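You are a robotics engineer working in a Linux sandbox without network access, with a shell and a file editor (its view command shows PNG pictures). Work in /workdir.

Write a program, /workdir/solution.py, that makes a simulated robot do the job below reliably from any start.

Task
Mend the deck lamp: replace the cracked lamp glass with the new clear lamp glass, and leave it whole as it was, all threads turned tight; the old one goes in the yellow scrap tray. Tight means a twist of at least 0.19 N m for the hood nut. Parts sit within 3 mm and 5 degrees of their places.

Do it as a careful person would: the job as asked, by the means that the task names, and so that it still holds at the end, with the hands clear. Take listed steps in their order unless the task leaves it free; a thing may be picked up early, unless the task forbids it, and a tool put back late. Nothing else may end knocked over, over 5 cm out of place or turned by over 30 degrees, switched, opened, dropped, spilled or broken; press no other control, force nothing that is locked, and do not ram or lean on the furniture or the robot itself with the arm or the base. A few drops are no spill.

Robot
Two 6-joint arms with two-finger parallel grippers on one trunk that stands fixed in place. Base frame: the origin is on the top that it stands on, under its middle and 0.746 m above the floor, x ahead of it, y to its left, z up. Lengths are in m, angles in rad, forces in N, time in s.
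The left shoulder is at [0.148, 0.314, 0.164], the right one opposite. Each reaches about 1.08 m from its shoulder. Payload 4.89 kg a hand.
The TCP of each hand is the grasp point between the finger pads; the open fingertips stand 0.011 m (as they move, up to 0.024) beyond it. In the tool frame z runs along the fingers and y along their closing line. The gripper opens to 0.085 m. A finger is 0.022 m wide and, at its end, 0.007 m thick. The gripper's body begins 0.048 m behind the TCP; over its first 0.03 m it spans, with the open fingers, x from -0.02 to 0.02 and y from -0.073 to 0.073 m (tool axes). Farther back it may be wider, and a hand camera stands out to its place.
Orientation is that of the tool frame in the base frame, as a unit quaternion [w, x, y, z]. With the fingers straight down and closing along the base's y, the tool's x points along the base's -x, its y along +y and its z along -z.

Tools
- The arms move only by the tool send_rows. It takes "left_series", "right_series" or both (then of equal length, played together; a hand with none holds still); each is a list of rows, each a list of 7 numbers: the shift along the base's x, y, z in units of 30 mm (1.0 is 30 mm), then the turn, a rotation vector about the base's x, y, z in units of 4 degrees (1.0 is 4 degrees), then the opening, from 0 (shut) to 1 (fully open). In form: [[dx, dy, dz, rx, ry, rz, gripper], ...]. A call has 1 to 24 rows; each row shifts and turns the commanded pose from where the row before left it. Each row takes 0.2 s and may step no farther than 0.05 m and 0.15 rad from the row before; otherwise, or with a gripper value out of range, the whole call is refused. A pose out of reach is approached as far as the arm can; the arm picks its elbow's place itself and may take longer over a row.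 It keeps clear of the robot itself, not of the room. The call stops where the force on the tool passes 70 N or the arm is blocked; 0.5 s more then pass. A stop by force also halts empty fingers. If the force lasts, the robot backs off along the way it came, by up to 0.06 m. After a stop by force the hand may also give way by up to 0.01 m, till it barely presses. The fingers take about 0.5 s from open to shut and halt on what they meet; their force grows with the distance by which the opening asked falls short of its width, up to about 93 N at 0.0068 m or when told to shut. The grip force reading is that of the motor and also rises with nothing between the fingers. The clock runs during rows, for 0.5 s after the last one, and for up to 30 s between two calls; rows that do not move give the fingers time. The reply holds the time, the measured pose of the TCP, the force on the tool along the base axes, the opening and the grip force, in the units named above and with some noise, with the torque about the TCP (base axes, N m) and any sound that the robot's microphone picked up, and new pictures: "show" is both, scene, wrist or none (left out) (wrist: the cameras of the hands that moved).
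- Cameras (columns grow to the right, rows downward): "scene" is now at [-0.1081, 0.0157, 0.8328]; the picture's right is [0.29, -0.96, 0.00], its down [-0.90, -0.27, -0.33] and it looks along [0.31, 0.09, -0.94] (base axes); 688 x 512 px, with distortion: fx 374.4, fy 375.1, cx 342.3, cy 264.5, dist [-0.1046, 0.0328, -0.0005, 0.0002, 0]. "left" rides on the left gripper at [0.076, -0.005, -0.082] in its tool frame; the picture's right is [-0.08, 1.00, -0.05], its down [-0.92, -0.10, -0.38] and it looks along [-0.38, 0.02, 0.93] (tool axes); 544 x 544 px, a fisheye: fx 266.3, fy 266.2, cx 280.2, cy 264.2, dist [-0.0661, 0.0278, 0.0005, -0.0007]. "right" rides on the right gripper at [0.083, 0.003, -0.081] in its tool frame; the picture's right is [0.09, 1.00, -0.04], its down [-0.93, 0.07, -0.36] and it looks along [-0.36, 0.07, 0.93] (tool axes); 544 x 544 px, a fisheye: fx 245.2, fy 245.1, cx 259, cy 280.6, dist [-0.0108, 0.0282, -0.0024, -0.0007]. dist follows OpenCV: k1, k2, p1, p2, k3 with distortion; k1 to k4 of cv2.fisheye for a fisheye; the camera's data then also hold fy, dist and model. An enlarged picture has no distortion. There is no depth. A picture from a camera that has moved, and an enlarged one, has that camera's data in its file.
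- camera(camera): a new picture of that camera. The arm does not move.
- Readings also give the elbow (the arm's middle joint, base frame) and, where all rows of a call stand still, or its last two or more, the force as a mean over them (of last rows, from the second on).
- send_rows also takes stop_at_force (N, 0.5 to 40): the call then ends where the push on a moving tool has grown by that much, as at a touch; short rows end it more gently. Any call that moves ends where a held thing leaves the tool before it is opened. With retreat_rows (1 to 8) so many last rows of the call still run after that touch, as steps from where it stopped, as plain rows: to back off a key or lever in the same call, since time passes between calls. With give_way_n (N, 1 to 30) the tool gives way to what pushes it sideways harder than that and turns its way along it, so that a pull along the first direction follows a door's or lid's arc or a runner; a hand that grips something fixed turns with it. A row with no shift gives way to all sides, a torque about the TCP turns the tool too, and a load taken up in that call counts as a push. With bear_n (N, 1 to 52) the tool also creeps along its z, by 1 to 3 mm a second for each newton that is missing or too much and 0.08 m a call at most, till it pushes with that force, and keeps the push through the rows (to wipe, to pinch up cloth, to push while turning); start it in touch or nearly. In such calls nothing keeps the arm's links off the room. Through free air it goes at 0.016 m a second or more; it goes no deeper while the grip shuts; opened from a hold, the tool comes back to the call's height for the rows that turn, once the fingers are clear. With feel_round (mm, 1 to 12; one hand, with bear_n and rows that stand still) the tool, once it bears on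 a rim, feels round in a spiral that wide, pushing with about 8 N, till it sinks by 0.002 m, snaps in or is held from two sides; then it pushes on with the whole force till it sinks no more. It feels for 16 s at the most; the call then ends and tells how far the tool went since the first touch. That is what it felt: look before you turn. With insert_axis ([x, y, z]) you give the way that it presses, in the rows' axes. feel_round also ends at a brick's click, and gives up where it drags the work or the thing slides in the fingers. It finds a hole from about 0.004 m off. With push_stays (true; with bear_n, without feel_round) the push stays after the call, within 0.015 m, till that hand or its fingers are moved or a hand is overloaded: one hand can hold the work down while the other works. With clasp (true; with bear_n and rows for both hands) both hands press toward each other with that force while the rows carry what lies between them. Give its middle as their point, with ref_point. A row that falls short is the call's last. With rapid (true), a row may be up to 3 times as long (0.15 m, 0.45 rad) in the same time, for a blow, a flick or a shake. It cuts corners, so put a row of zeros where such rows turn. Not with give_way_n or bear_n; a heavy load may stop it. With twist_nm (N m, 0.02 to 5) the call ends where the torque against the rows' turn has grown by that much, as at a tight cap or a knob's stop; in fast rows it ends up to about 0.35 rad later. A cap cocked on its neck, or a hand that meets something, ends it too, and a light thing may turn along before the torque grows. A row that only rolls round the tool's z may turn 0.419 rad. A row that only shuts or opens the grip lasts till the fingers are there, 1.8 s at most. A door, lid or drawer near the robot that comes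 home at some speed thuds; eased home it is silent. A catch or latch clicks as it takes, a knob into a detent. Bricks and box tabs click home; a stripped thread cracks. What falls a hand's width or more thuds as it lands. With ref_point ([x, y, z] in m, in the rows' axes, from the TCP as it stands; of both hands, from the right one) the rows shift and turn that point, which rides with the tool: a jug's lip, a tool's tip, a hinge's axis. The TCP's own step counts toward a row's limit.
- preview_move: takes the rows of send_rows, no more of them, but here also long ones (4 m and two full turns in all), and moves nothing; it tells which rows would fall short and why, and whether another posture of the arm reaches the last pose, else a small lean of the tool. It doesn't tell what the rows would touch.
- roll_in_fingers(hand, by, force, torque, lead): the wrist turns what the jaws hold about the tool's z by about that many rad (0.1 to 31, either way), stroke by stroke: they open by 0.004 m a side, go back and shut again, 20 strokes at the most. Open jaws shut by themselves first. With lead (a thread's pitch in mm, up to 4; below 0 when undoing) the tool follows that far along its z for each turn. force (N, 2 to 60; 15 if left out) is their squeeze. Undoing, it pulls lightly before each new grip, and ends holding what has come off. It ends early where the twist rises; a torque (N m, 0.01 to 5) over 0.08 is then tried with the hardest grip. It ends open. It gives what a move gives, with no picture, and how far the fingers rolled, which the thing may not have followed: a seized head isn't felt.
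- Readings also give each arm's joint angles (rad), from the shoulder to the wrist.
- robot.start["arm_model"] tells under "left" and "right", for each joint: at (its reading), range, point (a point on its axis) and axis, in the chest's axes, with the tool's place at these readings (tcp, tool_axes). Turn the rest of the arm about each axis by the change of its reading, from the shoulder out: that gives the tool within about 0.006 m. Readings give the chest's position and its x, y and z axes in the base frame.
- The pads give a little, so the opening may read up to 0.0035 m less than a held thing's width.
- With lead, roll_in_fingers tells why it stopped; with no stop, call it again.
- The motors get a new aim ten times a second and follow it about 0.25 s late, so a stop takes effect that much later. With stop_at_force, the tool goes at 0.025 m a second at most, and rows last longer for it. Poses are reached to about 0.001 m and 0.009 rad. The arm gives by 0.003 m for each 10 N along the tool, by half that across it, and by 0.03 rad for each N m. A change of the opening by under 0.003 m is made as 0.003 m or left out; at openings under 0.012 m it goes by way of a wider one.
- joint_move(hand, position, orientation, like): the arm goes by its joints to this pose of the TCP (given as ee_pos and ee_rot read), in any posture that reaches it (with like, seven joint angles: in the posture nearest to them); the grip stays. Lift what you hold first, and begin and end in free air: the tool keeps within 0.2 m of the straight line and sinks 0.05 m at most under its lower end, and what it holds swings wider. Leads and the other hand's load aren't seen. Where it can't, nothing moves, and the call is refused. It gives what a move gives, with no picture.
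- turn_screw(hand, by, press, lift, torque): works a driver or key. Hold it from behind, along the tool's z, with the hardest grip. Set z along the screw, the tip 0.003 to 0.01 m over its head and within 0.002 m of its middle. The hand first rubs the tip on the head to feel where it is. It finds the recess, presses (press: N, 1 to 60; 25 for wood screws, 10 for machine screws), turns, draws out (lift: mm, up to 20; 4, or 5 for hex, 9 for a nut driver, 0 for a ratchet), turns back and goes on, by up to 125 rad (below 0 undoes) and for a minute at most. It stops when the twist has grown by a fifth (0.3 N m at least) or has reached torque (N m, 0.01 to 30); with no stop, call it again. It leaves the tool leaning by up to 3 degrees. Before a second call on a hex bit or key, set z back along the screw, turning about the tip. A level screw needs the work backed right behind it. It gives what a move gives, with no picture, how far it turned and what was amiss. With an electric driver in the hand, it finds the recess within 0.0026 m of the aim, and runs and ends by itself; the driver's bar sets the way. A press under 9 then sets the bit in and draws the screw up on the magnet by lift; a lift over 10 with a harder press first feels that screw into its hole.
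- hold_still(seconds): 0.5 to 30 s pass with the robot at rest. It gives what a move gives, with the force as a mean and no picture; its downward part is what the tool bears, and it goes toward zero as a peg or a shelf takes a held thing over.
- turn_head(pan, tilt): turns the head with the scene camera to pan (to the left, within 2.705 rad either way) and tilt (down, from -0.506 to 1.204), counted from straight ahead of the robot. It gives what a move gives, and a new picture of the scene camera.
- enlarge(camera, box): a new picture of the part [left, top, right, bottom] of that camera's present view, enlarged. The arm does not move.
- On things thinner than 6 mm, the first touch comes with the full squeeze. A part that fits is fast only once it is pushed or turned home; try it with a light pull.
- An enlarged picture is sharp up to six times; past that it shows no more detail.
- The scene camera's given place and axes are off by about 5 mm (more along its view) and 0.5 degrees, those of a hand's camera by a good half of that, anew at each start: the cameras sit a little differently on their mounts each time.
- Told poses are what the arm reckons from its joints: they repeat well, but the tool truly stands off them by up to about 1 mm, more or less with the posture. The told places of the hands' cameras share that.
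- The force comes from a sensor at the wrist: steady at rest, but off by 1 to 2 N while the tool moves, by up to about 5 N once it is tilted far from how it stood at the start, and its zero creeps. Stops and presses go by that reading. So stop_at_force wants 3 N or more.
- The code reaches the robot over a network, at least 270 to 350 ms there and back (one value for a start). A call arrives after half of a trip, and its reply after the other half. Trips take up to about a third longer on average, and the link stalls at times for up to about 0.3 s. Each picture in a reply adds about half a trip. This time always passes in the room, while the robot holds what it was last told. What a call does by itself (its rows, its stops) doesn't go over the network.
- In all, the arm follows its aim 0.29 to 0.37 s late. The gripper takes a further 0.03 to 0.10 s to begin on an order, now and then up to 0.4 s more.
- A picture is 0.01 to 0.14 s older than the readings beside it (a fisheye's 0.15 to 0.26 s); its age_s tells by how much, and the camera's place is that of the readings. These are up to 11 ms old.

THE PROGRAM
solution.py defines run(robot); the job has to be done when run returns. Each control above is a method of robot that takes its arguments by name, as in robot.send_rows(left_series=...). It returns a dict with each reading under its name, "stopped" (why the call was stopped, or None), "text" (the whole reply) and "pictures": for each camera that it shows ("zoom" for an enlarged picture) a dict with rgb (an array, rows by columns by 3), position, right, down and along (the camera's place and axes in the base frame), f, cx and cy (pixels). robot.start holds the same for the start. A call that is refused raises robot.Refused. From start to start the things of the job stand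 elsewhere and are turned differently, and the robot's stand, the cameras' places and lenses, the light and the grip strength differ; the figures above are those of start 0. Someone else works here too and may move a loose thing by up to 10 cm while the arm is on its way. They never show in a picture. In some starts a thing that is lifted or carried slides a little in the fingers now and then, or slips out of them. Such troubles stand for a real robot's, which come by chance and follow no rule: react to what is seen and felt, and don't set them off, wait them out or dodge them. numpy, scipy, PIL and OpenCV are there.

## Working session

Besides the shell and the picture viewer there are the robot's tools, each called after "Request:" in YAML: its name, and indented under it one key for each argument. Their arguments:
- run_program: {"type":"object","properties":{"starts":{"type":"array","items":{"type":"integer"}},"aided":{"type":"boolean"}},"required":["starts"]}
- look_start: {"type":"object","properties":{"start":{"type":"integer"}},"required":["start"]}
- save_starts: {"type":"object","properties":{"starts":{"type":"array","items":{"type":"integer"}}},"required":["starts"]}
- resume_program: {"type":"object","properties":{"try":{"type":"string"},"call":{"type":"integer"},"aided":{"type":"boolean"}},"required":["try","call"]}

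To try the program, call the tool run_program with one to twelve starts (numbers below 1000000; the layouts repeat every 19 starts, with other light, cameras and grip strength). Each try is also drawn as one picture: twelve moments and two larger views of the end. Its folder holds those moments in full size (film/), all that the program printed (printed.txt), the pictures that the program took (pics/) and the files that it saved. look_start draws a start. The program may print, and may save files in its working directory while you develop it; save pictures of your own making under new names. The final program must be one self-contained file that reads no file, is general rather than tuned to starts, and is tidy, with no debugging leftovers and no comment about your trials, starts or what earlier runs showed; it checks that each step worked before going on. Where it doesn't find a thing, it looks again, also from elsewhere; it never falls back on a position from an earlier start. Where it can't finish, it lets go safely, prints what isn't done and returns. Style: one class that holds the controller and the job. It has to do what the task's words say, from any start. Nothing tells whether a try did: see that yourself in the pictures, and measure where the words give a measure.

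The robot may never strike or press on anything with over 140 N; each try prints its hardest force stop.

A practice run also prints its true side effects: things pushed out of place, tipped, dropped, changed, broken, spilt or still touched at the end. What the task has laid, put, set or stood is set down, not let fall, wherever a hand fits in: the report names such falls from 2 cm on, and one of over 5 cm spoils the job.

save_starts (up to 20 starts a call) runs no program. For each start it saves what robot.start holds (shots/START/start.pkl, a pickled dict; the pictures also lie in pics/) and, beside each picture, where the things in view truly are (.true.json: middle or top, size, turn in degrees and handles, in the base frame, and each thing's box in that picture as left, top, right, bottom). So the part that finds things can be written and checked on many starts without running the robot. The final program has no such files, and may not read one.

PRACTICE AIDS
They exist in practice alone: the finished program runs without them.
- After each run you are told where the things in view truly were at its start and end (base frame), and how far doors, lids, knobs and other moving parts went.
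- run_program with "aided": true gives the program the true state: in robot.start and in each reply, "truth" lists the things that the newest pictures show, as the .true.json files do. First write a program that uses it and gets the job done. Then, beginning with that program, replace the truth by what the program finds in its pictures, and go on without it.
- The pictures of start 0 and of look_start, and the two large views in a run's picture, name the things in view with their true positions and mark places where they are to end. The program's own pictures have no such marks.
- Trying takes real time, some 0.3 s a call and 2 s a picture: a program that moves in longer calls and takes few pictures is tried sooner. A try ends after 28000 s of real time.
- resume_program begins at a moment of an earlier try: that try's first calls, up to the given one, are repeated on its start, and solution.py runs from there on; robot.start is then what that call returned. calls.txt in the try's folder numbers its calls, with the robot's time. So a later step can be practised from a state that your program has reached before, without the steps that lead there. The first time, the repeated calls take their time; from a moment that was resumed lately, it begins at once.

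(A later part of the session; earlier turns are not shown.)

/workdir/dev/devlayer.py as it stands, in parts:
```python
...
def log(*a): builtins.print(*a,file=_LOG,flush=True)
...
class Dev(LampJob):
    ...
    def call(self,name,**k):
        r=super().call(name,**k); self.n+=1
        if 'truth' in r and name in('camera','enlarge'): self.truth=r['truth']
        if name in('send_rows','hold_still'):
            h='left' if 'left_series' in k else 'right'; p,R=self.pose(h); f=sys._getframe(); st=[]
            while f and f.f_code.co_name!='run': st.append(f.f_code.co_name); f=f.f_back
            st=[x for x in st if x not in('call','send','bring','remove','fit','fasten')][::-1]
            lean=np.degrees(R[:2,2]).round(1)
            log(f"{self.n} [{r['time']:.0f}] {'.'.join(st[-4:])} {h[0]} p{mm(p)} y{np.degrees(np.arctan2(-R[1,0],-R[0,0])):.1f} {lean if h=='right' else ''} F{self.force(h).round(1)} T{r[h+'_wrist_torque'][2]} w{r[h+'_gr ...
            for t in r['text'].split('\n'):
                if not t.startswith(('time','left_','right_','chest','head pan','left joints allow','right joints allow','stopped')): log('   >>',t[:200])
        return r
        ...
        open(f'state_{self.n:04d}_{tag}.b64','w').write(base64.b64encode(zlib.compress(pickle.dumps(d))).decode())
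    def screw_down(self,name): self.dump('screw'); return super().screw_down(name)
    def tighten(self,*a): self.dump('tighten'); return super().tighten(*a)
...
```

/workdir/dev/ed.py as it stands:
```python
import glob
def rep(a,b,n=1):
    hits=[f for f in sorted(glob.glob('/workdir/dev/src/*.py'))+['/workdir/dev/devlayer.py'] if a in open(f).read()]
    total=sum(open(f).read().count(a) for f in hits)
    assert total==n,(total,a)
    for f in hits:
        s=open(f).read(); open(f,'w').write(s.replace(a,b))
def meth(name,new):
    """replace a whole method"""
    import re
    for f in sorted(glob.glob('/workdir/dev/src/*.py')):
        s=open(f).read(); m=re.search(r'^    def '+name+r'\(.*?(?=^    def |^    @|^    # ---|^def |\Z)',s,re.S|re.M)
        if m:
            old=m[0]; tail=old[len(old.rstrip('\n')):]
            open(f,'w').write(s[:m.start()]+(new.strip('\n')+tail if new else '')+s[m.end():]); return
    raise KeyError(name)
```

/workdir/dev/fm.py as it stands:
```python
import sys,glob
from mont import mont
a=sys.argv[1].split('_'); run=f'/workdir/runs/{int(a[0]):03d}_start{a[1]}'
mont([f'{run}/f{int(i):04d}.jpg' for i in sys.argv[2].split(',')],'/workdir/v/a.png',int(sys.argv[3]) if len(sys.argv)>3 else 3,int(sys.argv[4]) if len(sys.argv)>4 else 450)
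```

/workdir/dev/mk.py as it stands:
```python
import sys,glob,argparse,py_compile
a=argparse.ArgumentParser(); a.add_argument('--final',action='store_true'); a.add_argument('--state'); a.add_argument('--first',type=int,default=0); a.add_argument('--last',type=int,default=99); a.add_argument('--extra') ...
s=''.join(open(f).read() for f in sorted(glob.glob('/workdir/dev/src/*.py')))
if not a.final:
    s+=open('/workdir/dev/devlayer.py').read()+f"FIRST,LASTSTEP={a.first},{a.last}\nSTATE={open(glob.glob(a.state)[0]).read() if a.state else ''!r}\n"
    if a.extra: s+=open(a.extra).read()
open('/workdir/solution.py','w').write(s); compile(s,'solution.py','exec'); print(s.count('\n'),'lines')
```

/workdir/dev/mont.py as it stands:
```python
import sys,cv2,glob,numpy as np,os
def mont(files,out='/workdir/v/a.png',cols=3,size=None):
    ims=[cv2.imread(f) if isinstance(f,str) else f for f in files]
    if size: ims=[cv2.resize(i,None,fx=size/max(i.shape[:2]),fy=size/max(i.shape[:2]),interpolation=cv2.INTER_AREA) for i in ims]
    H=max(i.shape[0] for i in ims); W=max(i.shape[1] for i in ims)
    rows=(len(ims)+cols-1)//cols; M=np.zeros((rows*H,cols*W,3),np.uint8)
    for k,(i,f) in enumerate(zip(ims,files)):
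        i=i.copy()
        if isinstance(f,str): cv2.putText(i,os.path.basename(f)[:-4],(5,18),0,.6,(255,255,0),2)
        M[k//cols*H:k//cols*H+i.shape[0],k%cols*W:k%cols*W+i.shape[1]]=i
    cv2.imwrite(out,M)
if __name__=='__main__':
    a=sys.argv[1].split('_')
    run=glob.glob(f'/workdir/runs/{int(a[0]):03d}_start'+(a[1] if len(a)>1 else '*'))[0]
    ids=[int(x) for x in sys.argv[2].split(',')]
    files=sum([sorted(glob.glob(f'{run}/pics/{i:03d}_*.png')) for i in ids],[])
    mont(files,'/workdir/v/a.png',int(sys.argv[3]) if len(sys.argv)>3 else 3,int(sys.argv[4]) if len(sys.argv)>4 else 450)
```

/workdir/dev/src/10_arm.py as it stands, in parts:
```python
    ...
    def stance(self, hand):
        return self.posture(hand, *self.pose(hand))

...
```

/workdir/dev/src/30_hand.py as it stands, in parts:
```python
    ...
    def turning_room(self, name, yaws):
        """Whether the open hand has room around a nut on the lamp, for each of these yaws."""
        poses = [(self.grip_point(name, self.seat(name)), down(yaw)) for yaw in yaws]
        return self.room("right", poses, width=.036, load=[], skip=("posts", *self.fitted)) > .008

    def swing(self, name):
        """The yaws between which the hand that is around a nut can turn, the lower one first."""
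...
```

```bash
cd /workdir/dev; cat > p.py <<'E'
from ed import *
rep("""skip=("posts", *self.fitted)) > .008""","""skip=("posts", *self.fitted)) > .003""")
rep("""'right joints allow','stopped')""","""'right joints allow','stopped','hardest press','stops so far')""")
rep("""    def screw_down(self,name): self.dump""","""    def swing(self,name):
        r=super().swing(name); log('  SWING',np.degrees(r).round()); return r
    def hold_lamp(self): super().hold_lamp(); log('  HOLD',self.stance('left').round(3))
    def screw_down(self,name): self.dump""")
E
python3 p.py; python3 mk.py
```

```text
1351 lines
```

Request:
run_program:
  starts: [1,7]
  aided: true

```text
start 1: the program ran to its end; ended at 975 s after 494 calls; force stops 0; side effects: none; picture: runs/028_start1/film.png
truly, at the start (base frame, m): clear lamp glass middle [0.157, 0.331, 0.039], turned -136.0 degrees; lamp hood middle [0.164, 0.126, 0.151], turned -96.0 degrees; hood nut middle [0.171, 0.185, 0.14], turned -96.0 degrees; hood nut middle [0.157, 0.067, 0.14], turned -96.0 degrees; cracked lamp glass middle [0.164, 0.126, 0.086], turned -96.0 degrees; yellow scrap tray top [0.168, -0.135, 0.002], turned -78.0 degrees; leaflet middle [0.491, 0.193, 0.133], turned -100.0 degrees; deck lamp middle [0.164, 0.126, 0.072], turned -96.0 degrees
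truly, at the end (base frame, m): clear lamp glass middle [0.165, 0.121, 0.086], turned 124.0 degrees; lamp hood middle [0.166, 0.122, 0.151], turned -101.0 degrees; hood nut middle [0.329, 0.176, 0.005], turned -16.0 degrees; hood nut middle [0.155, 0.062, 0.14], turned -80.0 degrees; cracked lamp glass middle [0.169, -0.136, 0.043], turned -120.0 degrees; yellow scrap tray top [0.168, -0.135, 0.002], turned -78.0 degrees; deck lamp middle [0.165, 0.12, 0.072], turned -100.0 degrees; scrap tray middle [0.168, -0.135, 0.012], turned -78.0 degrees; leaflet middle [0.491, 0.193, 0.133], turned -100.0 degrees
Stopped: the right nut does not get tight. Not done: screw on the right nut; screw on the left nut; take the hands away.

start 7: the program ran to its end; ended at 390 s after 165 calls; force stops 1, the hardest at 70 N; side effects: dl tank was pushed out of place; picture: runs/028_start7/film.png
truly, at the start (base frame, m): clear lamp glass middle [0.075, 0.229, 0.033], turned -85.0 degrees; lamp hood middle [0.138, 0.04, 0.135], turned -94.0 degrees; hood nut middle [0.142, 0.094, 0.125], turned -94.0 degrees; hood nut middle [0.134, -0.014, 0.125], turned -94.0 degrees; cracked lamp glass middle [0.138, 0.04, 0.076], turned -94.0 degrees; yellow scrap tray top [0.057, -0.234, -0.001], turned -96.0 degrees
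truly, at the end (base frame, m): clear lamp glass middle [0.067, 0.237, 0.033], turned -88.0 degrees; lamp hood middle [0.129, 0.165, 0.135], turned 124.0 degrees; hood nut middle [0.16, 0.12, 0.125], turned 21.0 degrees; hood nut middle [0.183, -0.096, 0.002], turned -5.0 degrees; cracked lamp glass middle [0.129, 0.165, 0.076], turned 131.0 degrees; yellow scrap tray top [0.057, -0.234, -0.001], turned -96.0 degrees
Stopped: the fingers do not get around the left nut. Not done: take off the left nut; take off the hood; take off the cracked glass; see the cracked glass in the tray; put on the clear glass; put on the hood; hold the lamp again; screw on the right nut; screw on the left nut; take the hands away.
```

```bash
cd /workdir; sed -n '/=== 4/,$p' runs/028_start7/log.txt | cut -c1-190 | awk 'NR<28 || NR>75'
```

```text
=== 4 hold the lamp
38 [71] hold_lamp.hold_lamp.open l p[-185.5 345.2 692.3] y-131.8  F[ 1.  -0.2 -0.2] T0.0 w0.0 g56 
39 [77] hold_lamp.hold_lamp.travel l p[84.8 69.0 170.8] y-87.8  F[-1.1  0.2  0.2] T0.02 w0.0 g56 
40 [79] hold_lamp.hold_lamp.travel l p[85.0 68.6 70.8] y-87.8  F[-0.5  0.6 -0.6] T-0.03 w0.0 g56 
41 [81] hold_lamp.hold_lamp.shift l p[85.0 68.6 70.7] y-87.8  F[-0.6  0.3 -0.7] T0.01 w0.0 g56 
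42 [83] hold_lamp.hold_lamp.shift l p[84.9 68.4 58.7] y-87.7  F[-1.6  0.1  0.4] T0.05 w0.0 g55 stopped in row 9 (left hand): the force on the tool changed by as much
43 [85] hold_lamp.hold_lamp.press.shift l p[84.8 68.5 58.3] y-88.0  F[-1.3  1.  17.9] T0.0 w0.0 g56 
44 [87] hold_lamp.hold_lamp.press.shift l p[84.8 68.5 58.3] y-88.0  F[-1.1  1.1 18.7] T0.05 w0.0 g56 
  HOLD [-1.585  0.18   0.005 -0.486  2.315  0.059]
=== 5 take off the right nut
45 [88] unscrew.surround.open r p[359.8 -285.9 542.0] y0.5 [-0.2 -0.5] F[ 0.1  0.1 -0.2] T-0.02 w38.5 g0 
46 [92] unscrew.surround.travel r p[134.3 -13.8 174.8] y86.5 [ 0.8 -0.2] F[ 0.  -0.2 -0.3] T0.0 w38.5 g0 
47   FIND NUT r ok 0.85 [135.1 -13.7 132.2] a[-3.9 0.0 0.0] s0.865 d[0.4 0.1 -0.3] err[1.1 0.3 0.2] y-94 t0
48 [94] unscrew.surround.travel r p[134.9 -13.2 166.6] y86.4 [-0.  -0.3] F[0.1 0.4 0.2] T0.0 w38.5 g0 
49 [95] unscrew.surround.line.shift r p[134.9 -13.7 146.7] y86.4 [-0.  -0.3] F[-0.1 -0.1  0.3] T0.02 w38.5 g0 
50   FIND NUT r ok 0.85 [135.0 -13.6 132.2] a[-3.9 0.0 0.0] s0.865 d[-0.1 0.0 0.0] err[1.0 0.4 0.2] y-94 t0
  HOLD [-1.587  0.18   0.005 -0.483  2.317  0.062]
  SWING [ 38. 134.]
53 [100] unscrew.stroke r p[134.2 -13.8 146.9] y135.0 [ 0.3 -0.2] F[-2.  -3.2  1.3] T-0.02 w23.9 g48 
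54 [105] unscrew.stroke r p[133.5 -13.3 147.2] y135.0 [0.3 0. ] F[-3.3  2.   0.6] T-0.02 w23.9 g17 
55 [109] unscrew.stroke r p[133.5 -13.3 147.4] y135.0 [0.  0.1] F[-4.4  1.2  0.4] T-0.04 w23.1 g21 
56 [111] unscrew.open r p[133.5 -13.3 147.4] y135.1 [0.1 0.2] F[-0.   0.2 -0.1] T-0.02 w32.5 g0 
57   FIND NUT r ok 0.76 [134.6 -13.7 133.1] a[-3.9 0.0 0.0] s0.865 d[-0.4 -0.1 0.1] err[0.6 0.3 0.1] y-163 t0
58 [116] unscrew.stroke r p[133.8 -13.5 147.7] y134.7 [ 0.2 -0.1] F[-3.9  1.6 -0.3] T-0.03 w22.4 g6 
59 [121] unscrew.stroke r p[134.4 -14.2 148.2] y134.7 [ 0.1 -0. ] F[-1.7 -3.6  0.7] T0.01 w23.1 g21 
60 [125] unscrew.stroke r p[133.9 -13.8 148.5] y134.6 [0.3 0. ] F[-0.9 -0.5 -0.4] T-0.02 w23.7 g14 
61 [127] unscrew.open r p[134.8 -14.3 148.5] y134.5 [0.3 0. ] F[-0.1 -0.1 -0.3] T0.0 w32.0 g0 
109 [252] unscrew.surround.open r p[183.2 -95.7 51.2] y90.4 [ 0.  -0.6] F[-0.  -0.2 -0.3] T-0.01 w38.0 g0 
110 [255] unscrew.surround.travel r p[142.4 94.2 174.5] y115.7 [-0.2 -0. ] F[0.  0.1 0.3] T0.01 w38.0 g0 
111   FIND NUT r ok 0.83 [142.9 93.2 132.6] a[-4.1 0.0 0.0] s0.865 d[0.8 -1.0 0.1] err[-0.1 0.2 0.6] y-95 t0
112 [257] unscrew.surround.travel r p[143.3 92.7 167.1] y115.3 [-0.1  0.1] F[0.1 0.  0.4] T0.0 w38.0 g0 
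113 [258] unscrew.surround.line.shift r p[143.0 93.0 147.1] y115.2 [-0.1  0.1] F[-0.2  0.2 -0.1] T0.01 w38.0 g0 
114   FIND NUT r ok 0.87 [142.7 93.6 132.4] a[-4.1 0.0 0.0] s0.865 d[-0.2 0.4 -0.2] err[-0.3 0.6 0.4] y-95 t0
115 [261] hold_lamp.hold_lamp.press.shift l p[84.0 68.7 58.0] y-88.2  F[-1.4  1.  17.9] T0.01 w0.0 g56 
116 [262] hold_lamp.hold_lamp.press.shift l p[83.9 68.8 57.9] y-88.3  F[-1.2  0.9 21.2] T-0.03 w0.0 g56 
  HOLD [-1.596  0.18   0.001 -0.491  2.331  0.065]
  SWING [ 37. 133.]
119 [266] unscrew.stroke r p[145.2 95.4 156.4] y41.3 [0.4 0.6] F[ 5.9 -1.2 18.8] T0.2 w17.2 g3 stopped in row 9 (left hand): the force on the tool passed its limit a
120 [270] unscrew.stroke r p[141.3 93.8 143.7] y132.1 [ 0.6 -0.1] F[ 3.1  0.4 14.7] T-0.29 w23.7 g22 
121 [274] unscrew.stroke r p[140.6 94.2 144.1] y132.2 [0.3 0.2] F[ 0.5  1.8 13. ] T-0.32 w23.9 g24 
122 [276] unscrew.open r p[140.5 94.1 144.4] y132.4 [0.3 0.2] F[-0.6 -0.5  0.9] T0.02 w32.0 g0 
123   FIND NUT r ok 0.84 [141.7 97.0 132.3] a[-4.1 0.0 0.0] s0.865 d[-1.0 3.4 -0.9] err[-0.3 1.0 0.3] y-41 t0
124 [281] unscrew.stroke r p[142.1 100.2 138.4] y131.1 [0.3 0. ] F[ 8.  14.7 -0.3] T-1.01 w24.7 g78 
   >> the left forearm leant on something, up to 7 N
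125 [286] unscrew.stroke r p[143.3 94.4 138.1] y131.3 [ 0.5 -0.6] F[10.1 -5.2  0.4] T-0.9 w27.6 g45 
   >> the left forearm leant on something, up to 10 N
126 [291] unscrew.stroke r p[149.3 86.3 139.1] y131.4 [ 1.6 -2. ] F[ 28.8 -38.3   7.8] T-0.81 w21.3 g0 
   >> the left forearm leant on something, up to 39 N
127 [292] unscrew.open r p[148.3 85.2 138.6] y131.0 [ 1.7 -2. ] F[ 27.6 -41.4   7. ] T-1.05 w31.7 g0 
   >> the left forearm leant on something, up to 45 N
128   FIND NUT r NONE 0.10 [142.4 99.2 133.6] a[-4.1 0.0 0.0] s0.865 d[0.6 2.2 0.5] err[-13.6 -18.8 1.6] y19 t0
129 [294] unscrew.sight_nut.shift r p[148.1 84.3 138.4] y131.0 [ 1.8 -2.3] F[-1.2 -3.7  0.5] T-0.02 w32.0 g0 stopped in row 2 (right hand): the force on the tool changed by as muc
   >> the left forearm leant on something, up to 44 N
130 [296] unscrew.sight_nut.surround.open r p[148.6 83.6 138.3] y131.3 [ 1.8 -2.3] F[ 0.2 -1.4 -0.4] T-0.04 w38.0 g0 
   >> the left forearm leant on something, up to 26 N
131 [297] unscrew.sight_nut.surround.travel r p[141.7 97.9 174.5] y116.0 [0.  0.3] F[ 0.1 -0.2 -0.7] T-0.02 w38.0 g0 
132   FIND NUT r NONE 0.26 [141.8 108.4 127.6] a[-3.8 0.0 0.0] s0.865 d[0.1 11.4 -4.9] err[-18.2 -11.6 -4.4] y21 t0
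133 [303] surround.sight_lamp_again.rest.travel r p[360.1 -285.1 541.7] y0.2 [ 0.3 -0.1] F[-0.4  0.2 -0.3] T0.01 w38.0 g0 
134 [305] surround.sight_lamp_again.let_lamp_go.shift l p[83.7 69.8 80.3] y-88.4  F[-1.6  0.7 -1.6] T0.0 w0.0 g0 
135 [311] sight_lamp_again.let_lamp_go.rest.travel l p[-141.0 192.9 358.0] y-115.6  F[ 0.2  0.7 -0.7] T0.02 w0.0 g0 
136 [315] sight_lamp_again.let_lamp_go.rest.travel l p[-186.6 344.6 692.6] y-131.6  F[ 0.7  0.3 -0.8] T0.01 w0.0 g0 
138   FIND HOODED_LAMP s ok 0.56 [130.4 165.1 -4.2] a[33.2 0.0 0.0] s0.864 d[4.8 1.7 0.0] 
139 [322] unscrew.sight_nut.surround.travel r p[100.9 210.4 174.5] y123.3 [-0.   0.4] F[-0.4  0.4  0.4] T0.02 w38.0 g0 
140   FIND NUT r NONE 0.16 [102.0 206.0 128.3] a[33.2 0.0 0.0] s0.865 d[1.3 -4.3 -4.3] err[-58.0 86.0 -3.7] y21 t0
141 [328] surround.sight_lamp_again.rest.travel r p[359.8 -285.4 541.7] y0.2 [ 0.2 -0.2] F[-0.2  0.2 -0.3] T-0.01 w38.0 g0 
143   FIND HOODED_LAMP s ok 0.55 [130.4 165.1 -4.2] a[33.3 0.0 0.0] s0.863 d[4.8 1.7 0.0] 
144 [336] unscrew.sight_nut.surround.travel r p[101.1 210.9 174.6] y123.5 [0.  0.3] F[0.1 0.4 0.2] T0.01 w38.0 g0 
145   FIND NUT r NONE 0.17 [102.1 205.9 128.1] a[33.3 0.0 0.0] s0.865 d[1.4 -4.4 -4.4] err[-57.9 85.9 -3.9] y21 t0
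146 [342] surround.sight_lamp_again.rest.travel r p[359.7 -285.3 541.1] y0.3 [ 0.3 -0.1] F[-0.7  0.3 -0.3] T0.0 w38.0 g0 
148   FIND HOODED_LAMP s ok 0.56 [130.4 165.1 -4.2] a[33.2 0.0 0.0] s0.863 d[4.8 1.8 0.0] 
149 [350] unscrew.sight_nut.surround.travel r p[101.7 210.9 174.6] y123.4 [ 0. -0.] F[-0.6  0.3  0.1] T0.02 w38.0 g0 
150   FIND NUT r NONE 0.19 [102.2 205.7 128.5] a[33.2 0.0 0.0] s0.865 d[1.4 -4.6 -4.0] err[-57.8 85.7 -3.5] y21 t0
151 [356] surround.sight_lamp_again.rest.travel r p[359.9 -285.4 541.6] y0.2 [ 0.3 -0.2] F[-0.3  0.3 -0.6] T-0.01 w38.0 g0 
153   FIND HOODED_LAMP s ok 0.56 [130.4 165.2 -4.2] a[33.3 0.0 0.0] s0.863 d[4.9 1.9 0.0] 
154 [364] unscrew.sight_nut.surround.travel r p[101.0 210.5 174.8] y123.4 [-0.2  0.4] F[-0.5  0.1  0. ] T0.02 w38.0 g0 
155   FIND NUT r NONE 0.17 [102.3 205.7 128.9] a[33.3 0.0 0.0] s0.865 d[1.6 -4.7 -3.6] err[-57.7 85.7 -3.1] y21 t0
156 [370] surround.sight_lamp_again.rest.travel r p[359.9 -285.6 542.3] y0.1 [0.5 0. ] F[-0.2  0.6 -0.2] T-0.01 w38.0 g0 
158   FIND HOODED_LAMP s ok 0.56 [130.4 165.1 -4.2] a[33.3 0.0 0.0] s0.863 d[4.8 1.8 0.0] 
159 [377] unscrew.sight_nut.surround.travel r p[101.2 210.6 174.3] y123.5 [-0.2  0.4] F[-0.3  0.3 -0.1] T-0.01 w38.0 g0 
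160   FIND NUT r NONE 0.18 [102.3 205.8 128.7] a[33.3 0.0 0.0] s0.865 d[1.6 -4.5 -3.8] err[-57.7 85.8 -3.3] y21 t0
161 [383] surround.sight_lamp_again.rest.travel r p[360.3 -285.6 543.1] y0.2 [ 0.3 -0.2] F[-0.4  0.9 -0.5] T-0.02 w38.0 g0 
163   FIND HOODED_LAMP s ok 0.56 [130.3 165.1 -4.2] a[33.2 0.0 0.0] s0.863 d[4.8 1.8 0.0] 
Traceback (most recent call last):
  File "solution.py", line 1267, in run
    step()
    ~~~~^^
  File "solution.py", line 1341, in run
    def run(): log(f'=== {i} {t}'); self.dump(f's{i}'); s()
                                                        ~^^
  File "solution.py", line 1202, in remove
    self.bring(name, self.lay_down, self.unscrew if name in NUTS else None)
    ~~~~~~~~~~^^^^^^^^^^^^^^^^^^^^^^^^^^^^^^^^^^^^^^^^^^^^^^^^^^^^^^^^^^^^^
  File "solution.py", line 968, in bring
    if not self.lift(name, prepare(name) if prepare and name in self.fitted else self.surround(name)):
                           ~~~~~~~^^^^^^
  File "solution.py", line 1039, in unscrew
    pose = self.sight_nut(name, pose)
  File "solution.py", line 1001, in sight_nut
    seen = self.surround(name)
  File "solution.py", line 814, in surround
    raise RuntimeError(f"the fingers do not get around the {name}")
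RuntimeError: the fingers do not get around the left nut

164 [387] let_go.let_go.lift_hand.open r p[360.4 -285.3 542.8] y0.3 [0.3 0. ] F[-0.2  0.5 -0.3] T-0.01 w46.0 g0 
165 [390] let_go.let_go.lift_hand.shift r p[360.4 -285.6 603.1] y0.3 [0.3 0. ] F[-0.4  0.4 -0.1] T-0.02 w46.0 g0 
```

View /workdir/runs/028_start7/film.png

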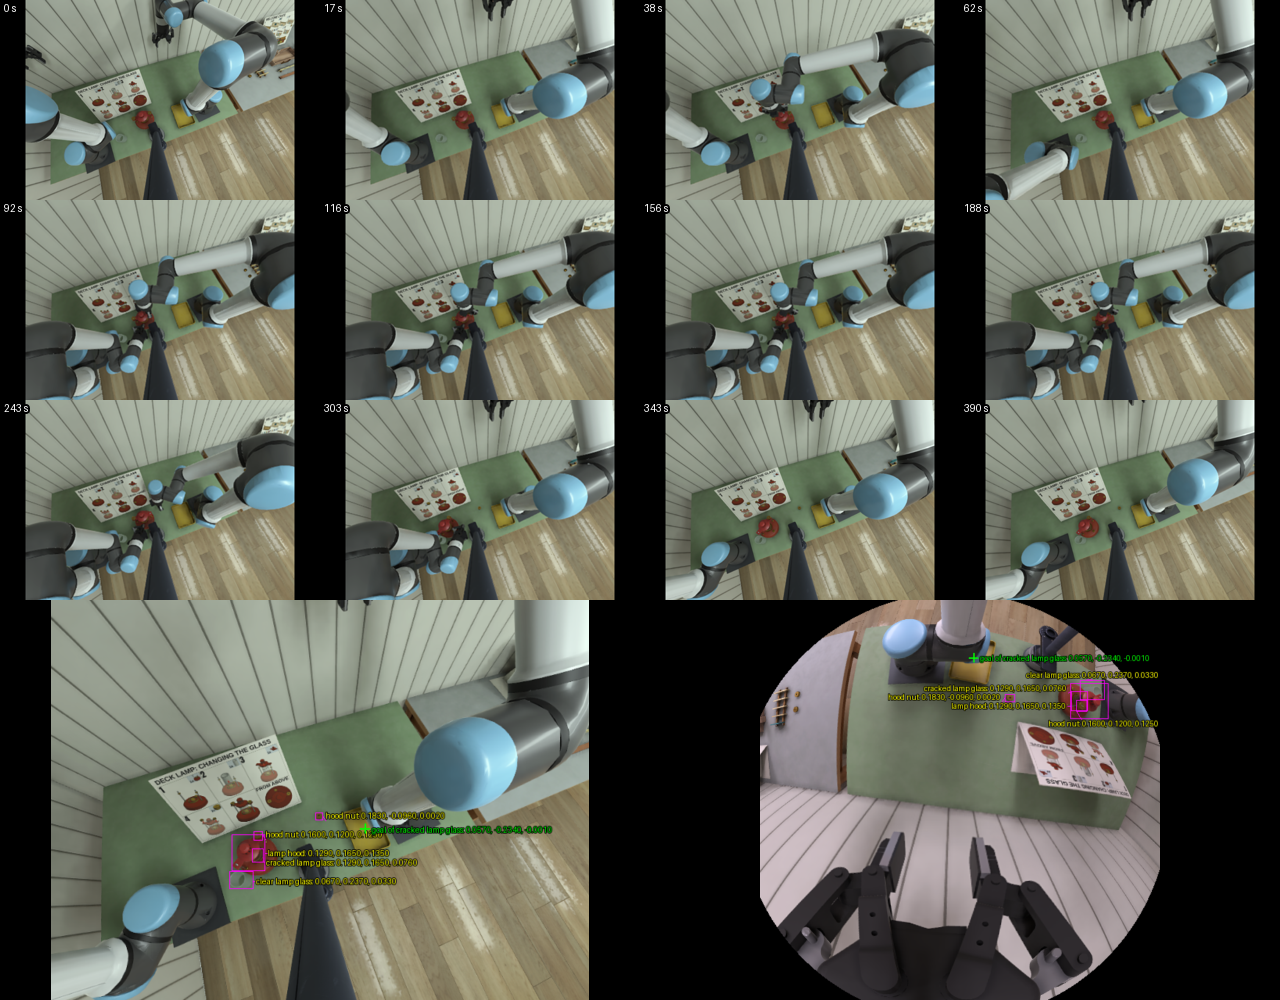

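```bash
cd /workdir; sed -n '/=== 7/,$p' runs/028_start1/log.txt | cut -c1-170 | sed 's/stopped in row/STOP/; s/(right hand): the//' | awk 'NR<125'
```

```text
=== 7 take off the hood
175 [424] surround.open r p[328.5 174.9 53.8] y89.8 [-0.1 -0.2] F[-0.1  0.2 -0.2] T0.0 w51.5 g0 
176 [428] surround.travel r p[164.4 124.6 223.9] y172.7 [0.  0.1] F[ 0.4 -0.2 -0.1] T0.01 w51.5 g0 
177   FIND HOOD r ok 0.65 [164.8 125.2 132.4] a[-7.6 0.0 0.0] s0.951 d[0.4 0.6 -0.6] err[-0.2 0.2 -0.5] y-97 t0
178 [430] surround.travel r p[164.8 125.3 215.3] y172.7 [ 0. -0.] F[-0.1 -0.1  0.2] T0.0 w51.5 g0 
179 [432] surround.line.shift r p[164.6 125.5 177.9] y172.7 [ 0. -0.] F[0.1 0.  0.2] T0.02 w51.5 g0 
180   FIND HOOD r ok 0.52 [164.8 125.3 132.5] a[-7.6 0.0 0.0] s0.951 d[-0.0 0.1 0.2] err[-0.2 0.3 -0.3] y-97 t0
181 [434] lift r p[164.6 125.4 178.2] y172.7 [0.  0.1] F[-0.  -0.2  0.7] T0.0 w36.7 g24 
182 [437] lift.shift r p[164.8 125.1 200.7] y172.7 [0.  0.1] F[ 0.1  0.2 -1.2] T0.0 w36.7 g23 
183 [438] lift.shift r p[165.1 125.0 212.3] y172.7 [0.  0.1] F[ 0.3  0.2 -1.4] T-0.01 w36.7 g24 
184 [443] lay_down.carry.travel r p[375.8 -112.0 81.3] y150.1 [0.1 0.1] F[-0.2  0.3 -0.9] T0.02 w36.7 g23 
185   FIND HOOD r ok 0.65 [376.3 -112.0 35.5] a[-30.4 0.2 0.0] s0.951 d[0.3 0.2 -0.1] err[0.3 -0.0 -0.4] y-120 t0
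186 [445] lay_down.lower.line.shift r p[375.7 -112.1 81.8] y150.1 [ 0. -0.] F[-0.1  0.1 -0.8] T0.01 w36.7 g24 
187 [446] lay_down.lower.line.shift r p[375.6 -112.1 62.7] y150.1 [ 0.1 -0. ] F[ 0.   0.  -1.2] T0.03 w36.7 g23 
188 [449] lay_down.lower.shift r p[375.7 -112.0 56.5] y150.1 [ 0. -0.] F[0.1 0.1 0.3] T0.02 w36.7 g23 STOP 7  force on the tool changed by as m
189 [450] lay_down.release.open r p[375.7 -112.0 56.4] y150.1 [0.  0.1] F[0.  0.1 0.2] T0.01 w46.8 g0 
190 [452] lay_down.release.line.shift r p[375.3 -112.2 100.9] y150.1 [0.1 0.1] F[-0.1  0.4 -0.3] T0.0 w46.8 g0 
=== 8 take off the cracked glass
191 [453] surround.open r p[375.4 -112.2 100.9] y150.6 [0.  0.1] F[ 0.1  0.2 -0.3] T-0.01 w72.2 g0 
192 [457] surround.travel r p[164.8 125.4 168.3] y113.1 [  5.6 -13.6] F[ 0.  -0.2  1. ] T0.01 w72.2 g0 
193   FIND GLASS r ok 0.79 [164.7 125.4 126.3] a[-7.3 0.0 0.0] s0.951 d[-0.2 0.2 -0.0] err[-0.3 0.4 -0.7] y-97 t0
194 [459] surround.travel r p[164.8 125.3 160.4] y113.0 [  5.7 -13.6] F[ 0.3 -0.2  1. ] T0.01 w72.2 g0 
195 [462] surround.line.shift r p[163.9 125.1 118.8] y113.1 [  5.6 -13.6] F[ 0.3 -0.1  1. ] T0.01 w72.2 g0 
196   FIND GLASS r ok 0.81 [164.4 125.2 126.4] a[-7.3 0.0 0.0] s0.951 d[-0.3 -0.2 0.2] err[-0.6 0.2 -0.6] y-97 t0
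197 [464] lift r p[164.0 125.2 119.1] y113.0 [  5.7 -13.6] F[0.2 0.  1.6] T-0.01 w56.9 g23 
198 [466] lift.shift r p[164.8 125.3 131.5] y113.1 [  5.6 -13.6] F[ 0.3  0.  -1. ] T-0.02 w56.9 g23 
199 [468] lift.shift r p[164.6 125.1 176.6] y113.0 [  5.7 -13.6] F[ 0.3  0.  -0.9] T-0.01 w56.9 g23 
200 [472] lay_down.carry.travel r p[167.6 -135.8 129.7] y90.2 [ -0.2 -15. ] F[ 0.5  0.1 -0.8] T-0.02 w56.9 g23 
201   FIND GLASS r ok 0.82 [167.1 -135.6 136.8] a[-89.9 -0.2 -0.4] s0.951 d[-0.8 0.3 -0.2] err[0.1 0.4 -0.2] y-120 t0
  TRAY True ((163.55120849609375, -111.23899841308594), (164.2708282470703, 189.9730682373047), 12.094758033752441)
203 [474] lay_down.lower.line.shift r p[168.5 -135.9 129.1] y90.2 [ -0.3 -14.6] F[ 0.3  0.5 -0.9] T0.0 w56.9 g24 
204 [477] lay_down.lower.line.shift r p[168.5 -135.9 81.4] y90.2 [ -0.3 -14.6] F[ 0.2  0.3 -0.8] T0.0 w56.9 g24 
205 [480] lay_down.lower.shift r p[168.6 -135.9 76.6] y90.2 [ -0.3 -14.6] F[ 0.1  0.  -0.8] T-0.02 w56.9 g23 STOP 6  force on the tool changed 
206 [481] lay_down.release.open r p[168.6 -135.9 76.5] y90.2 [ -0.3 -14.6] F[0.1 0.1 0.7] T-0.02 w67.1 g0 
207 [483] lay_down.release.line.shift r p[168.9 -136.1 125.7] y90.2 [ -0.4 -14.6] F[0.3 0.2 0.5] T-0.03 w67.1 g0 
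=== 9 see the cracked glass in the tray
208 [487] check_scrap.rest.travel r p[359.9 -285.8 541.7] y0.1 [-0.2 -0.2] F[-0.1 -0.1 -0.3] T-0.01 w67.1 g0 
209 [489] check_scrap.let_lamp_go.shift l p[96.7 134.8 83.8] y97.2  F[0.2 3.1 0.5] T-0.43 w0.0 g39 
210 [495] check_scrap.let_lamp_go.rest.travel l p[-22.7 171.0 496.6] y-110.8  F[0.4 0.3 0.5] T-0.01 w0.0 g39 
211 [497] check_scrap.let_lamp_go.rest.travel l p[-185.8 344.5 693.2] y-131.6  F[0.3 0.  0.2] T-0.01 w0.0 g39 
  TRAY True ((170.64047241210938, -135.21810913085938), (170.73690795898438, 146.8018035888672), 12.804265975952148)
213   FIND GLASS s ok 0.81 [172.0 -139.8 78.7] a[-89.9 0.0 0.0] s0.951 d[3.8 -4.1 0.0] err[3.0 -3.8 -4.3] y-120 t0
214   FIND GLASS s ok 0.76 [172.1 -140.0 78.7] a[-89.9 0.0 0.0] s0.951 d[0.1 -0.2 0.0] err[3.1 -4.0 -4.3] y-120 t0
=== 10 put on the clear glass
215 [501] surround.open r p[359.7 -285.6 541.6] y0.1 [-0.1 -0.3] F[-0.1 -0.1 -0.4] T0.0 w71.4 g0 
216 [506] surround.travel r p[215.8 290.0 152.5] y166.4 [ 0. -0.] F[ 0.1 -0.2 -0.1] T0.02 w71.4 g0 
217 [508] surround.travel r p[156.7 334.7 120.4] y180.0 [0.3 0.1] F[-0.2 -0.2  0.1] T0.01 w71.4 g0 
218   FIND GLASS r ok 0.80 [157.3 331.0 79.1] a[-6.6 0.0 0.0] s0.951 d[0.6 -3.4 0.4] err[0.3 -0.0 -0.9] y-136 t0
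219 [510] surround.travel r p[156.9 331.3 112.9] y180.0 [0.3 0.2] F[0.2 0.2 0.2] T0.03 w71.4 g0 
220 [512] surround.line.shift r p[157.0 331.2 70.7] y180.0 [0.3 0.2] F[0.1 0.  0.1] T0.03 w71.4 g0 
221   FIND GLASS r ok 0.68 [157.4 330.6 79.2] a[-6.6 0.0 0.0] s0.951 d[0.1 -0.4 0.1] err[0.4 -0.4 -0.8] y-136 t0
222 [514] lift r p[157.0 331.1 70.8] y180.0 [0.3 0.2] F[ 0.  -0.2  0.4] T0.01 w57.3 g23 
223 [516] lift.shift r p[156.7 331.1 79.4] y180.0 [0.3 0.2] F[ 0.1 -0.2 -2.3] T-0.03 w57.3 g24 
224 [517] lift.shift r p[156.7 330.8 91.0] y180.0 [0.3 0.2] F[-0.1 -0.5 -1.9] T0.0 w57.3 g24 
225 [523] put_on.put_on.carry.travel r p[164.9 125.5 177.7] y82.5 [ 0.5 -0.4] F[ 0.2 -0.3 -1.7] T0.01 w57.3 g24 
226   FIND GLASS r ok 0.79 [164.3 124.9 186.0] a[-97.5 0.4 0.0] s0.951 d[-0.0 -0.3 -0.1] err[-0.7 -0.1 0.0] y126 t0
227   FIND OPEN_LAMP r ok 0.63 [164.5 124.4 -3.1] a[-7.7 0.0 0.0] s0.951 d[-0.1 -0.9 0.0] err[-0.5 -0.6 -0.7] y-97 t0
228 [525] put_on.lower.line.shift r p[164.9 125.4 177.7] y82.5 [ 0.5 -0.4] F[ 0.2 -0.3 -1.9] T0.01 w57.3 g23 
229 [528] put_on.lower.line.shift r p[165.1 125.1 131.5] y82.5 [ 0.5 -0.4] F[ 0.1 -0.3 -1.5] T0.02 w57.3 g23 
230 [532] put_on.put_on.lower.shift r p[165.0 125.2 118.4] y82.5 [ 0.5 -0.4] F[ 0.  -0.3 -1.7] T0.03 w57.3 g23 STOP 12  force on the tool chang
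231 [533] put_on.put_on.release.open r p[165.1 125.3 118.6] y82.5 [ 0.  -0.6] F[ 0.1 -0.1 -0.3] T0.03 w67.5 g0 
232 [535] put_on.release.line.shift r p[164.8 125.2 168.8] y82.5 [ 0.  -0.6] F[-0.2  0.2 -0.4] T-0.01 w67.5 g0 
233   FIND GLASS r ok 0.87 [164.7 125.1 126.4] a[-7.7 0.0 -0.0] s0.951 d[0.1 0.6 0.1] err[-0.3 0.1 -0.6] y126 t0
=== 11 put on the hood
234 [537] surround.open r p[164.8 125.3 168.6] y82.5 [ 0.  -0.6] F[-0.1  0.1 -0.5] T-0.01 w51.5 g0 
235 [542] surround.travel r p[375.4 -112.9 100.9] y149.3 [ 0.2 -0.3] F[-0.2  0.3 -0.2] T0.0 w51.5 g0 
236   FIND HOOD r ok 0.79 [376.0 -112.1 10.7] a[-30.2 0.0 0.0] s0.951 d[-0.1 0.1 -0.1] err[-0.0 -0.1 -0.2] y-120 t0
237 [544] surround.travel r p[376.2 -112.1 93.3] y149.7 [ 0.3 -0.3] F[-0.1  0.3  0. ] T0.04 w51.5 g0 
238 [546] surround.line.shift r p[376.5 -112.0 56.0] y149.7 [ 0.3 -0.3] F[-0.2  0.   0.3] T0.02 w51.5 g0 
239   FIND HOOD r ok 0.65 [375.9 -112.2 11.0] a[-30.2 0.0 0.0] s0.951 d[-0.1 -0.1 0.4] err[-0.1 -0.2 0.2] y-120 t0
240 [548] lift r p[376.3 -112.0 56.1] y149.7 [-0.  -0.6] F[-0.4 -0.1  0.6] T0.01 w36.7 g23 
241 [550] lift.shift r p[376.2 -112.0 63.5] y149.7 [-0.1 -0.4] F[ 0.  -0.2 -1.4] T0.02 w36.7 g23 
242 [551] lift.shift r p[376.4 -112.1 76.2] y149.7 [-0.1 -0.4] F[-0.1 -0.2 -1.3] T0.01 w36.7 g22 
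243 [556] put_on.put_on.carry.travel r p[164.8 125.0 238.3] y172.1 [-0.2 -0.8] F[-0.2 -0.4 -1.5] T0.01 w36.7 g22 
244   FIND HOOD r ok 0.64 [164.3 124.6 192.6] a[-7.9 -0.2 0.5] s0.951 d[0.1 0.2 -0.6] err[-0.7 -0.4 -1.2] y-98 t0
245   FIND OPEN_LAMP r ok 0.62 [164.6 124.8 -3.1] a[-7.4 0.0 0.0] s0.951 d[0.1 0.4 0.0] err[-0.4 -0.2 -0.7] y-97 t0
246   FIND POST r ok 0.88 [156.9 65.6 146.3] a[-7.4 0.0 0.0] s0.951 d[-0.1 -0.2 0.0] 
247   FIND POST r ok 0.77 [172.3 183.7 146.3] a[-7.4 0.0 0.0] s0.951 d[-0.0 -0.1 0.0] 
248 [560] put_on.lower.line.shift r p[165.3 125.2 238.6] y172.1 [ 0.5 -1. ] F[-0.2 -0.3 -1.4] T0.01 w36.7 g23 
249 [562] put_on.lower.line.shift r p[164.7 125.2 200.9] y172.6 [ 0.4 -0.7] F[-0.1 -0.3 -0.7] T0.03 w36.7 g23 
250 [567] put_on.put_on.lower.shift r p[164.8 125.6 178.3] y172.5 [ 0.4 -0.6] F[0.  0.6 0.8] T0.01 w36.7 g23 STOP 18  force on the tool changed
251 [568] put_on.put_on.release.open r p[164.8 125.6 178.3] y172.4 [ 0.4 -0.6] F[0.  0.2 0.3] T0.01 w46.8 g0 
252 [570] put_on.release.line.shift r p[164.7 125.2 222.8] y172.4 [ 0.4 -0.6] F[ 0.1  0.  -0.2] T0.01 w46.8 g0 
253   FIND HOOD r ok 0.68 [164.7 125.5 132.8] a[-7.6 0.2 0.1] s0.951 d[0.1 0.8 -0.1] err[-0.3 0.5 -0.0] y-97 t0
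=== 12 hold the lamp again
254 [572] hold_lamp.hold_lamp.open l p[-186.0 344.4 693.1] y-131.6  F[0.4 0.  0.4] T-0.01 w0.0 g39 
255 [578] hold_lamp.hold_lamp.travel l p[-65.6 244.3 367.0] y-48.5  F[0.1 0.9 1.4] T-0.08 w0.0 g38 
256 [583] hold_lamp.hold_lamp.travel l p[97.6 132.9 75.2] y15.2  F[0.1 2.  0.8] T-0.26 w0.0 g38 
257 [585] hold_lamp.hold_lamp.shift l p[97.5 132.8 75.3] y15.2  F[0.1 2.2 0.7] T-0.29 w0.0 g38 
258 [587] hold_lamp.hold_lamp.shift l p[97.5 132.8 64.4] y15.2  F[0.4 2.  2.2] T-0.31 w0.0 g38 STOP 8 (left hand): the force on the tool changed by as much
259 [589] hold_lamp.hold_lamp.press.shift l p[97.3 132.8 64.1] y15.6  F[-0.8  5.1 17.5] T-0.26 w0.0 g38 
260 [591] hold_lamp.hold_lamp.press.shift l p[97.2 132.9 63.9] y15.8  F[-1.2  6.4 24.7] T-0.28 w0.0 g39 
261 [593] hold_lamp.hold_lamp.press.shift l p[97.2 133.0 64.0] y16.2  F[ 2.7 -0.4 20.4] T-0.33 w0.0 g39 
262 [594] hold_lamp.hold_lamp.press.shift l p[97.3 133.0 63.9] y16.2  F[-1.9  1.1 24. ] T-0.27 w0.0 g38 
  HOLD [-1.659  0.171  0.032 -0.084  2.519  1.729]
=== 13 screw on the right nut
263 [596] surround.open r p[164.7 125.2 222.9] y172.4 [ 0.4 -0.6] F[-0.1 -0.2 -0.3] T0.0 w41.0 g0 
264 [599] surround.travel r p[263.2 15.3 53.6] y89.9 [-0.1  0.2] F[0.  0.1 0.2] T0.02 w41.0 g0 
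265   FIND NUT r ok 0.83 [263.9 15.6 11.7] a[-89.7 0.0 0.0] s0.951 d[0.2 -0.7 0.2] err[-0.1 -0.4 -0.3] y-14 t0
266 [601] surround.travel r p[264.0 15.6 45.6] y89.9 [0.  0.3] F[-0.2  0.2  0.2] T0.02 w41.0 g0 
267 [603] surround.line.shift r p[263.7 15.5 24.8] y89.9 [0.  0.2] F[-0.2 -0.5  0.2] T0.03 w41.0 g0 
268   FIND NUT r ok 0.87 [263.7 16.0 11.7] a[-89.7 0.0 0.0] s0.951 d[-0.2 0.4 -0.0] err[-0.3 0.0 -0.3] y-14 t0
269 [605] lift r p[263.7 15.6 25.0] y89.9 [ 0.1 -0.1] F[-0.1 -0.2  0.5] T0.01 w25.7 g18 
270 [607] lift.shift r p[263.6 15.5 32.2] y89.9 [ 0.2 -0. ] F[ 0.  -0.4 -0.5] T-0.01 w25.7 g19 
271 [608] lift.shift r p[263.8 15.6 44.9] y89.9 [ 0.2 -0. ] F[-0.1 -0.1 -0.8] T0.01 w25.7 g19 
272 [611] put_on.put_on.carry.travel r p[156.6 64.9 202.6] y82.5 [-0.  -0.2] F[ 0.  -0.4 -0.7] T0.01 w25.7 g19 
273   FIND NUT r ok 0.78 [156.2 65.5 189.2] a[-97.5 0.2 -0.3] s0.951 d[-0.4 0.2 -0.1] err[0.2 0.5 -0.8] y-22 t0
274   FIND HOODED_LAMP r ok 0.36 [165.1 124.8 -3.1] a[-7.7 0.0 0.0] s0.951 d[0.5 0.2 0.0] err[0.1 -0.2 -0.7] y-97 t0
275   FIND POST r ok 0.78 [157.1 65.5 146.3] a[-7.7 0.0 0.0] s0.951 d[-0.0 -0.4 0.0] 
276 [614] put_on.lower.line.shift r p[157.7 64.4 202.0] y82.5 [-0.2  0.3] F[ 0.   0.  -0.7] T0.02 w25.7 g18 
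277 [616] put_on.lower.line.shift r p[157.3 64.9 175.2] y82.5 [-0.3  0.3] F[-0.3 -0.1 -0.3] T0.02 w25.7 g18 
278 [619] put_on.put_on.lower.shift r p[157.4 65.2 166.8] y82.5 [-0.3  0.3] F[ 0.1 -0.6  0.5] T0.0 w25.7 g18 STOP 8  force on the tool changed 
279 [620] put_on.put_on.release.open r p[157.4 65.2 166.8] y82.5 [-0.2  0.3] F[ 0.  -0.4  0.1] T0.01 w36.7 g0 
280   FIND NUT r ok 0.86 [157.0 65.8 153.4] a[-7.7 0.0 0.0] s0.951 d[-0.1 0.3 -0.4] err[0.0 -0.2 -0.6] y-23 t0
  SWING [ 34. 130.]
283 [624] screw_down.screw_down.stroke r p[157.4 65.3 166.8] y130.2 [ 0.1 -0. ] F[-0.3 -0.4  0.2] T0.06 w25.4 g17 
284 [628] screw_down.screw_down.stroke r p[156.9 65.5 166.6] y34.1 [-0.1 -0.1] F[-0.5 -0.5  2.9] T0.04 w25.4 g17 
285 [629] screw_down.screw_down.open r p[156.9 65.2 165.2] y34.0 [-0.1 -0.1] F[-0.2 -0.1  0.5] T0.02 w34.3 g0 
286   FIND NUT r ok 0.83 [157.0 65.7 152.7] a[-7.7 0.0 0.0] s0.951 d[-0.0 -0.1 -0.7] err[-0.0 0.7 -0.3] y-119 t0
287 [634] screw_down.screw_down.stroke r p[157.4 65.5 165.0] y34.4 [-0.  -0.3] F[ 0.3 -0.2  0.1] T0.01 w25.0 g4 
288 [639] screw_down.screw_down.stroke r p[157.4 65.5 164.8] y34.3 [ 0.1 -0.2] F[ 0.3 -0.3 -0.1] T0.02 w25.7 g18 
289 [643] screw_down.screw_down.stroke r p[157.5 65.5 164.5] y34.1 [-0.1 -0.1] F[ 0.2 -0.5 -0.3] T0.02 w26.1 g18 
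290 [648] screw_down.screw_down.stroke r p[157.5 65.7 164.2] y34.4 [-0.  -0.4] F[ 0.6 -0.2  0.1] T0.04 w26.5 g18 
291 [649] screw_down.screw_down.open r p[157.5 65.7 164.2] y34.3 [-0.  -0.4] F[ 0.2 -0.2  0. ] T0.02 w34.7 g0 
```

```bash
cd /workdir/dev; python3 fm.py 028_start7 111 114 123 128
```

```text
[ WARN:0@0.007] global loadsave.cpp:275 findDecoder imread_('/workdir/runs/028_startstart7/f0111.jpg'): can't open/read file: check file path/integrity
Traceback (most recent call last):
  File "/workdir/dev/fm.py", line 4, in <module>
    mont([f'{run}/f{int(i):04d}.jpg' for i in sys.argv[2].split(',')],'/workdir/v/a.png',int(sys.argv[3]) if len(sys.argv)>3 else 3,int(sys.argv[4]) if len(sys.argv)>4 else 450)
    ~~~~^^^^^^^^^^^^^^^^^^^^^^^^^^^^^^^^^^^^^^^^^^^^^^^^^^^^^^^^^^^^^^^^^^^^^^^^^^^^^^^^^^^^^^^^^^^^^^^^^^^^^^^^^^^^^^^^^^^^^^^^^^^^^^^^^^^^^^^^^^^^^^^^^^^^^^^^^^^^^^^^^^^^^^^^^
  File "/workdir/dev/mont.py", line 4, in mont
    if size: ims=[cv2.resize(i,None,fx=size/max(i.shape[:2]),fy=size/max(i.shape[:2]),interpolation=cv2.INTER_AREA) for i in ims]
                                                ^^^^^^^
AttributeError: 'NoneType' object has no attribute 'shape'
```

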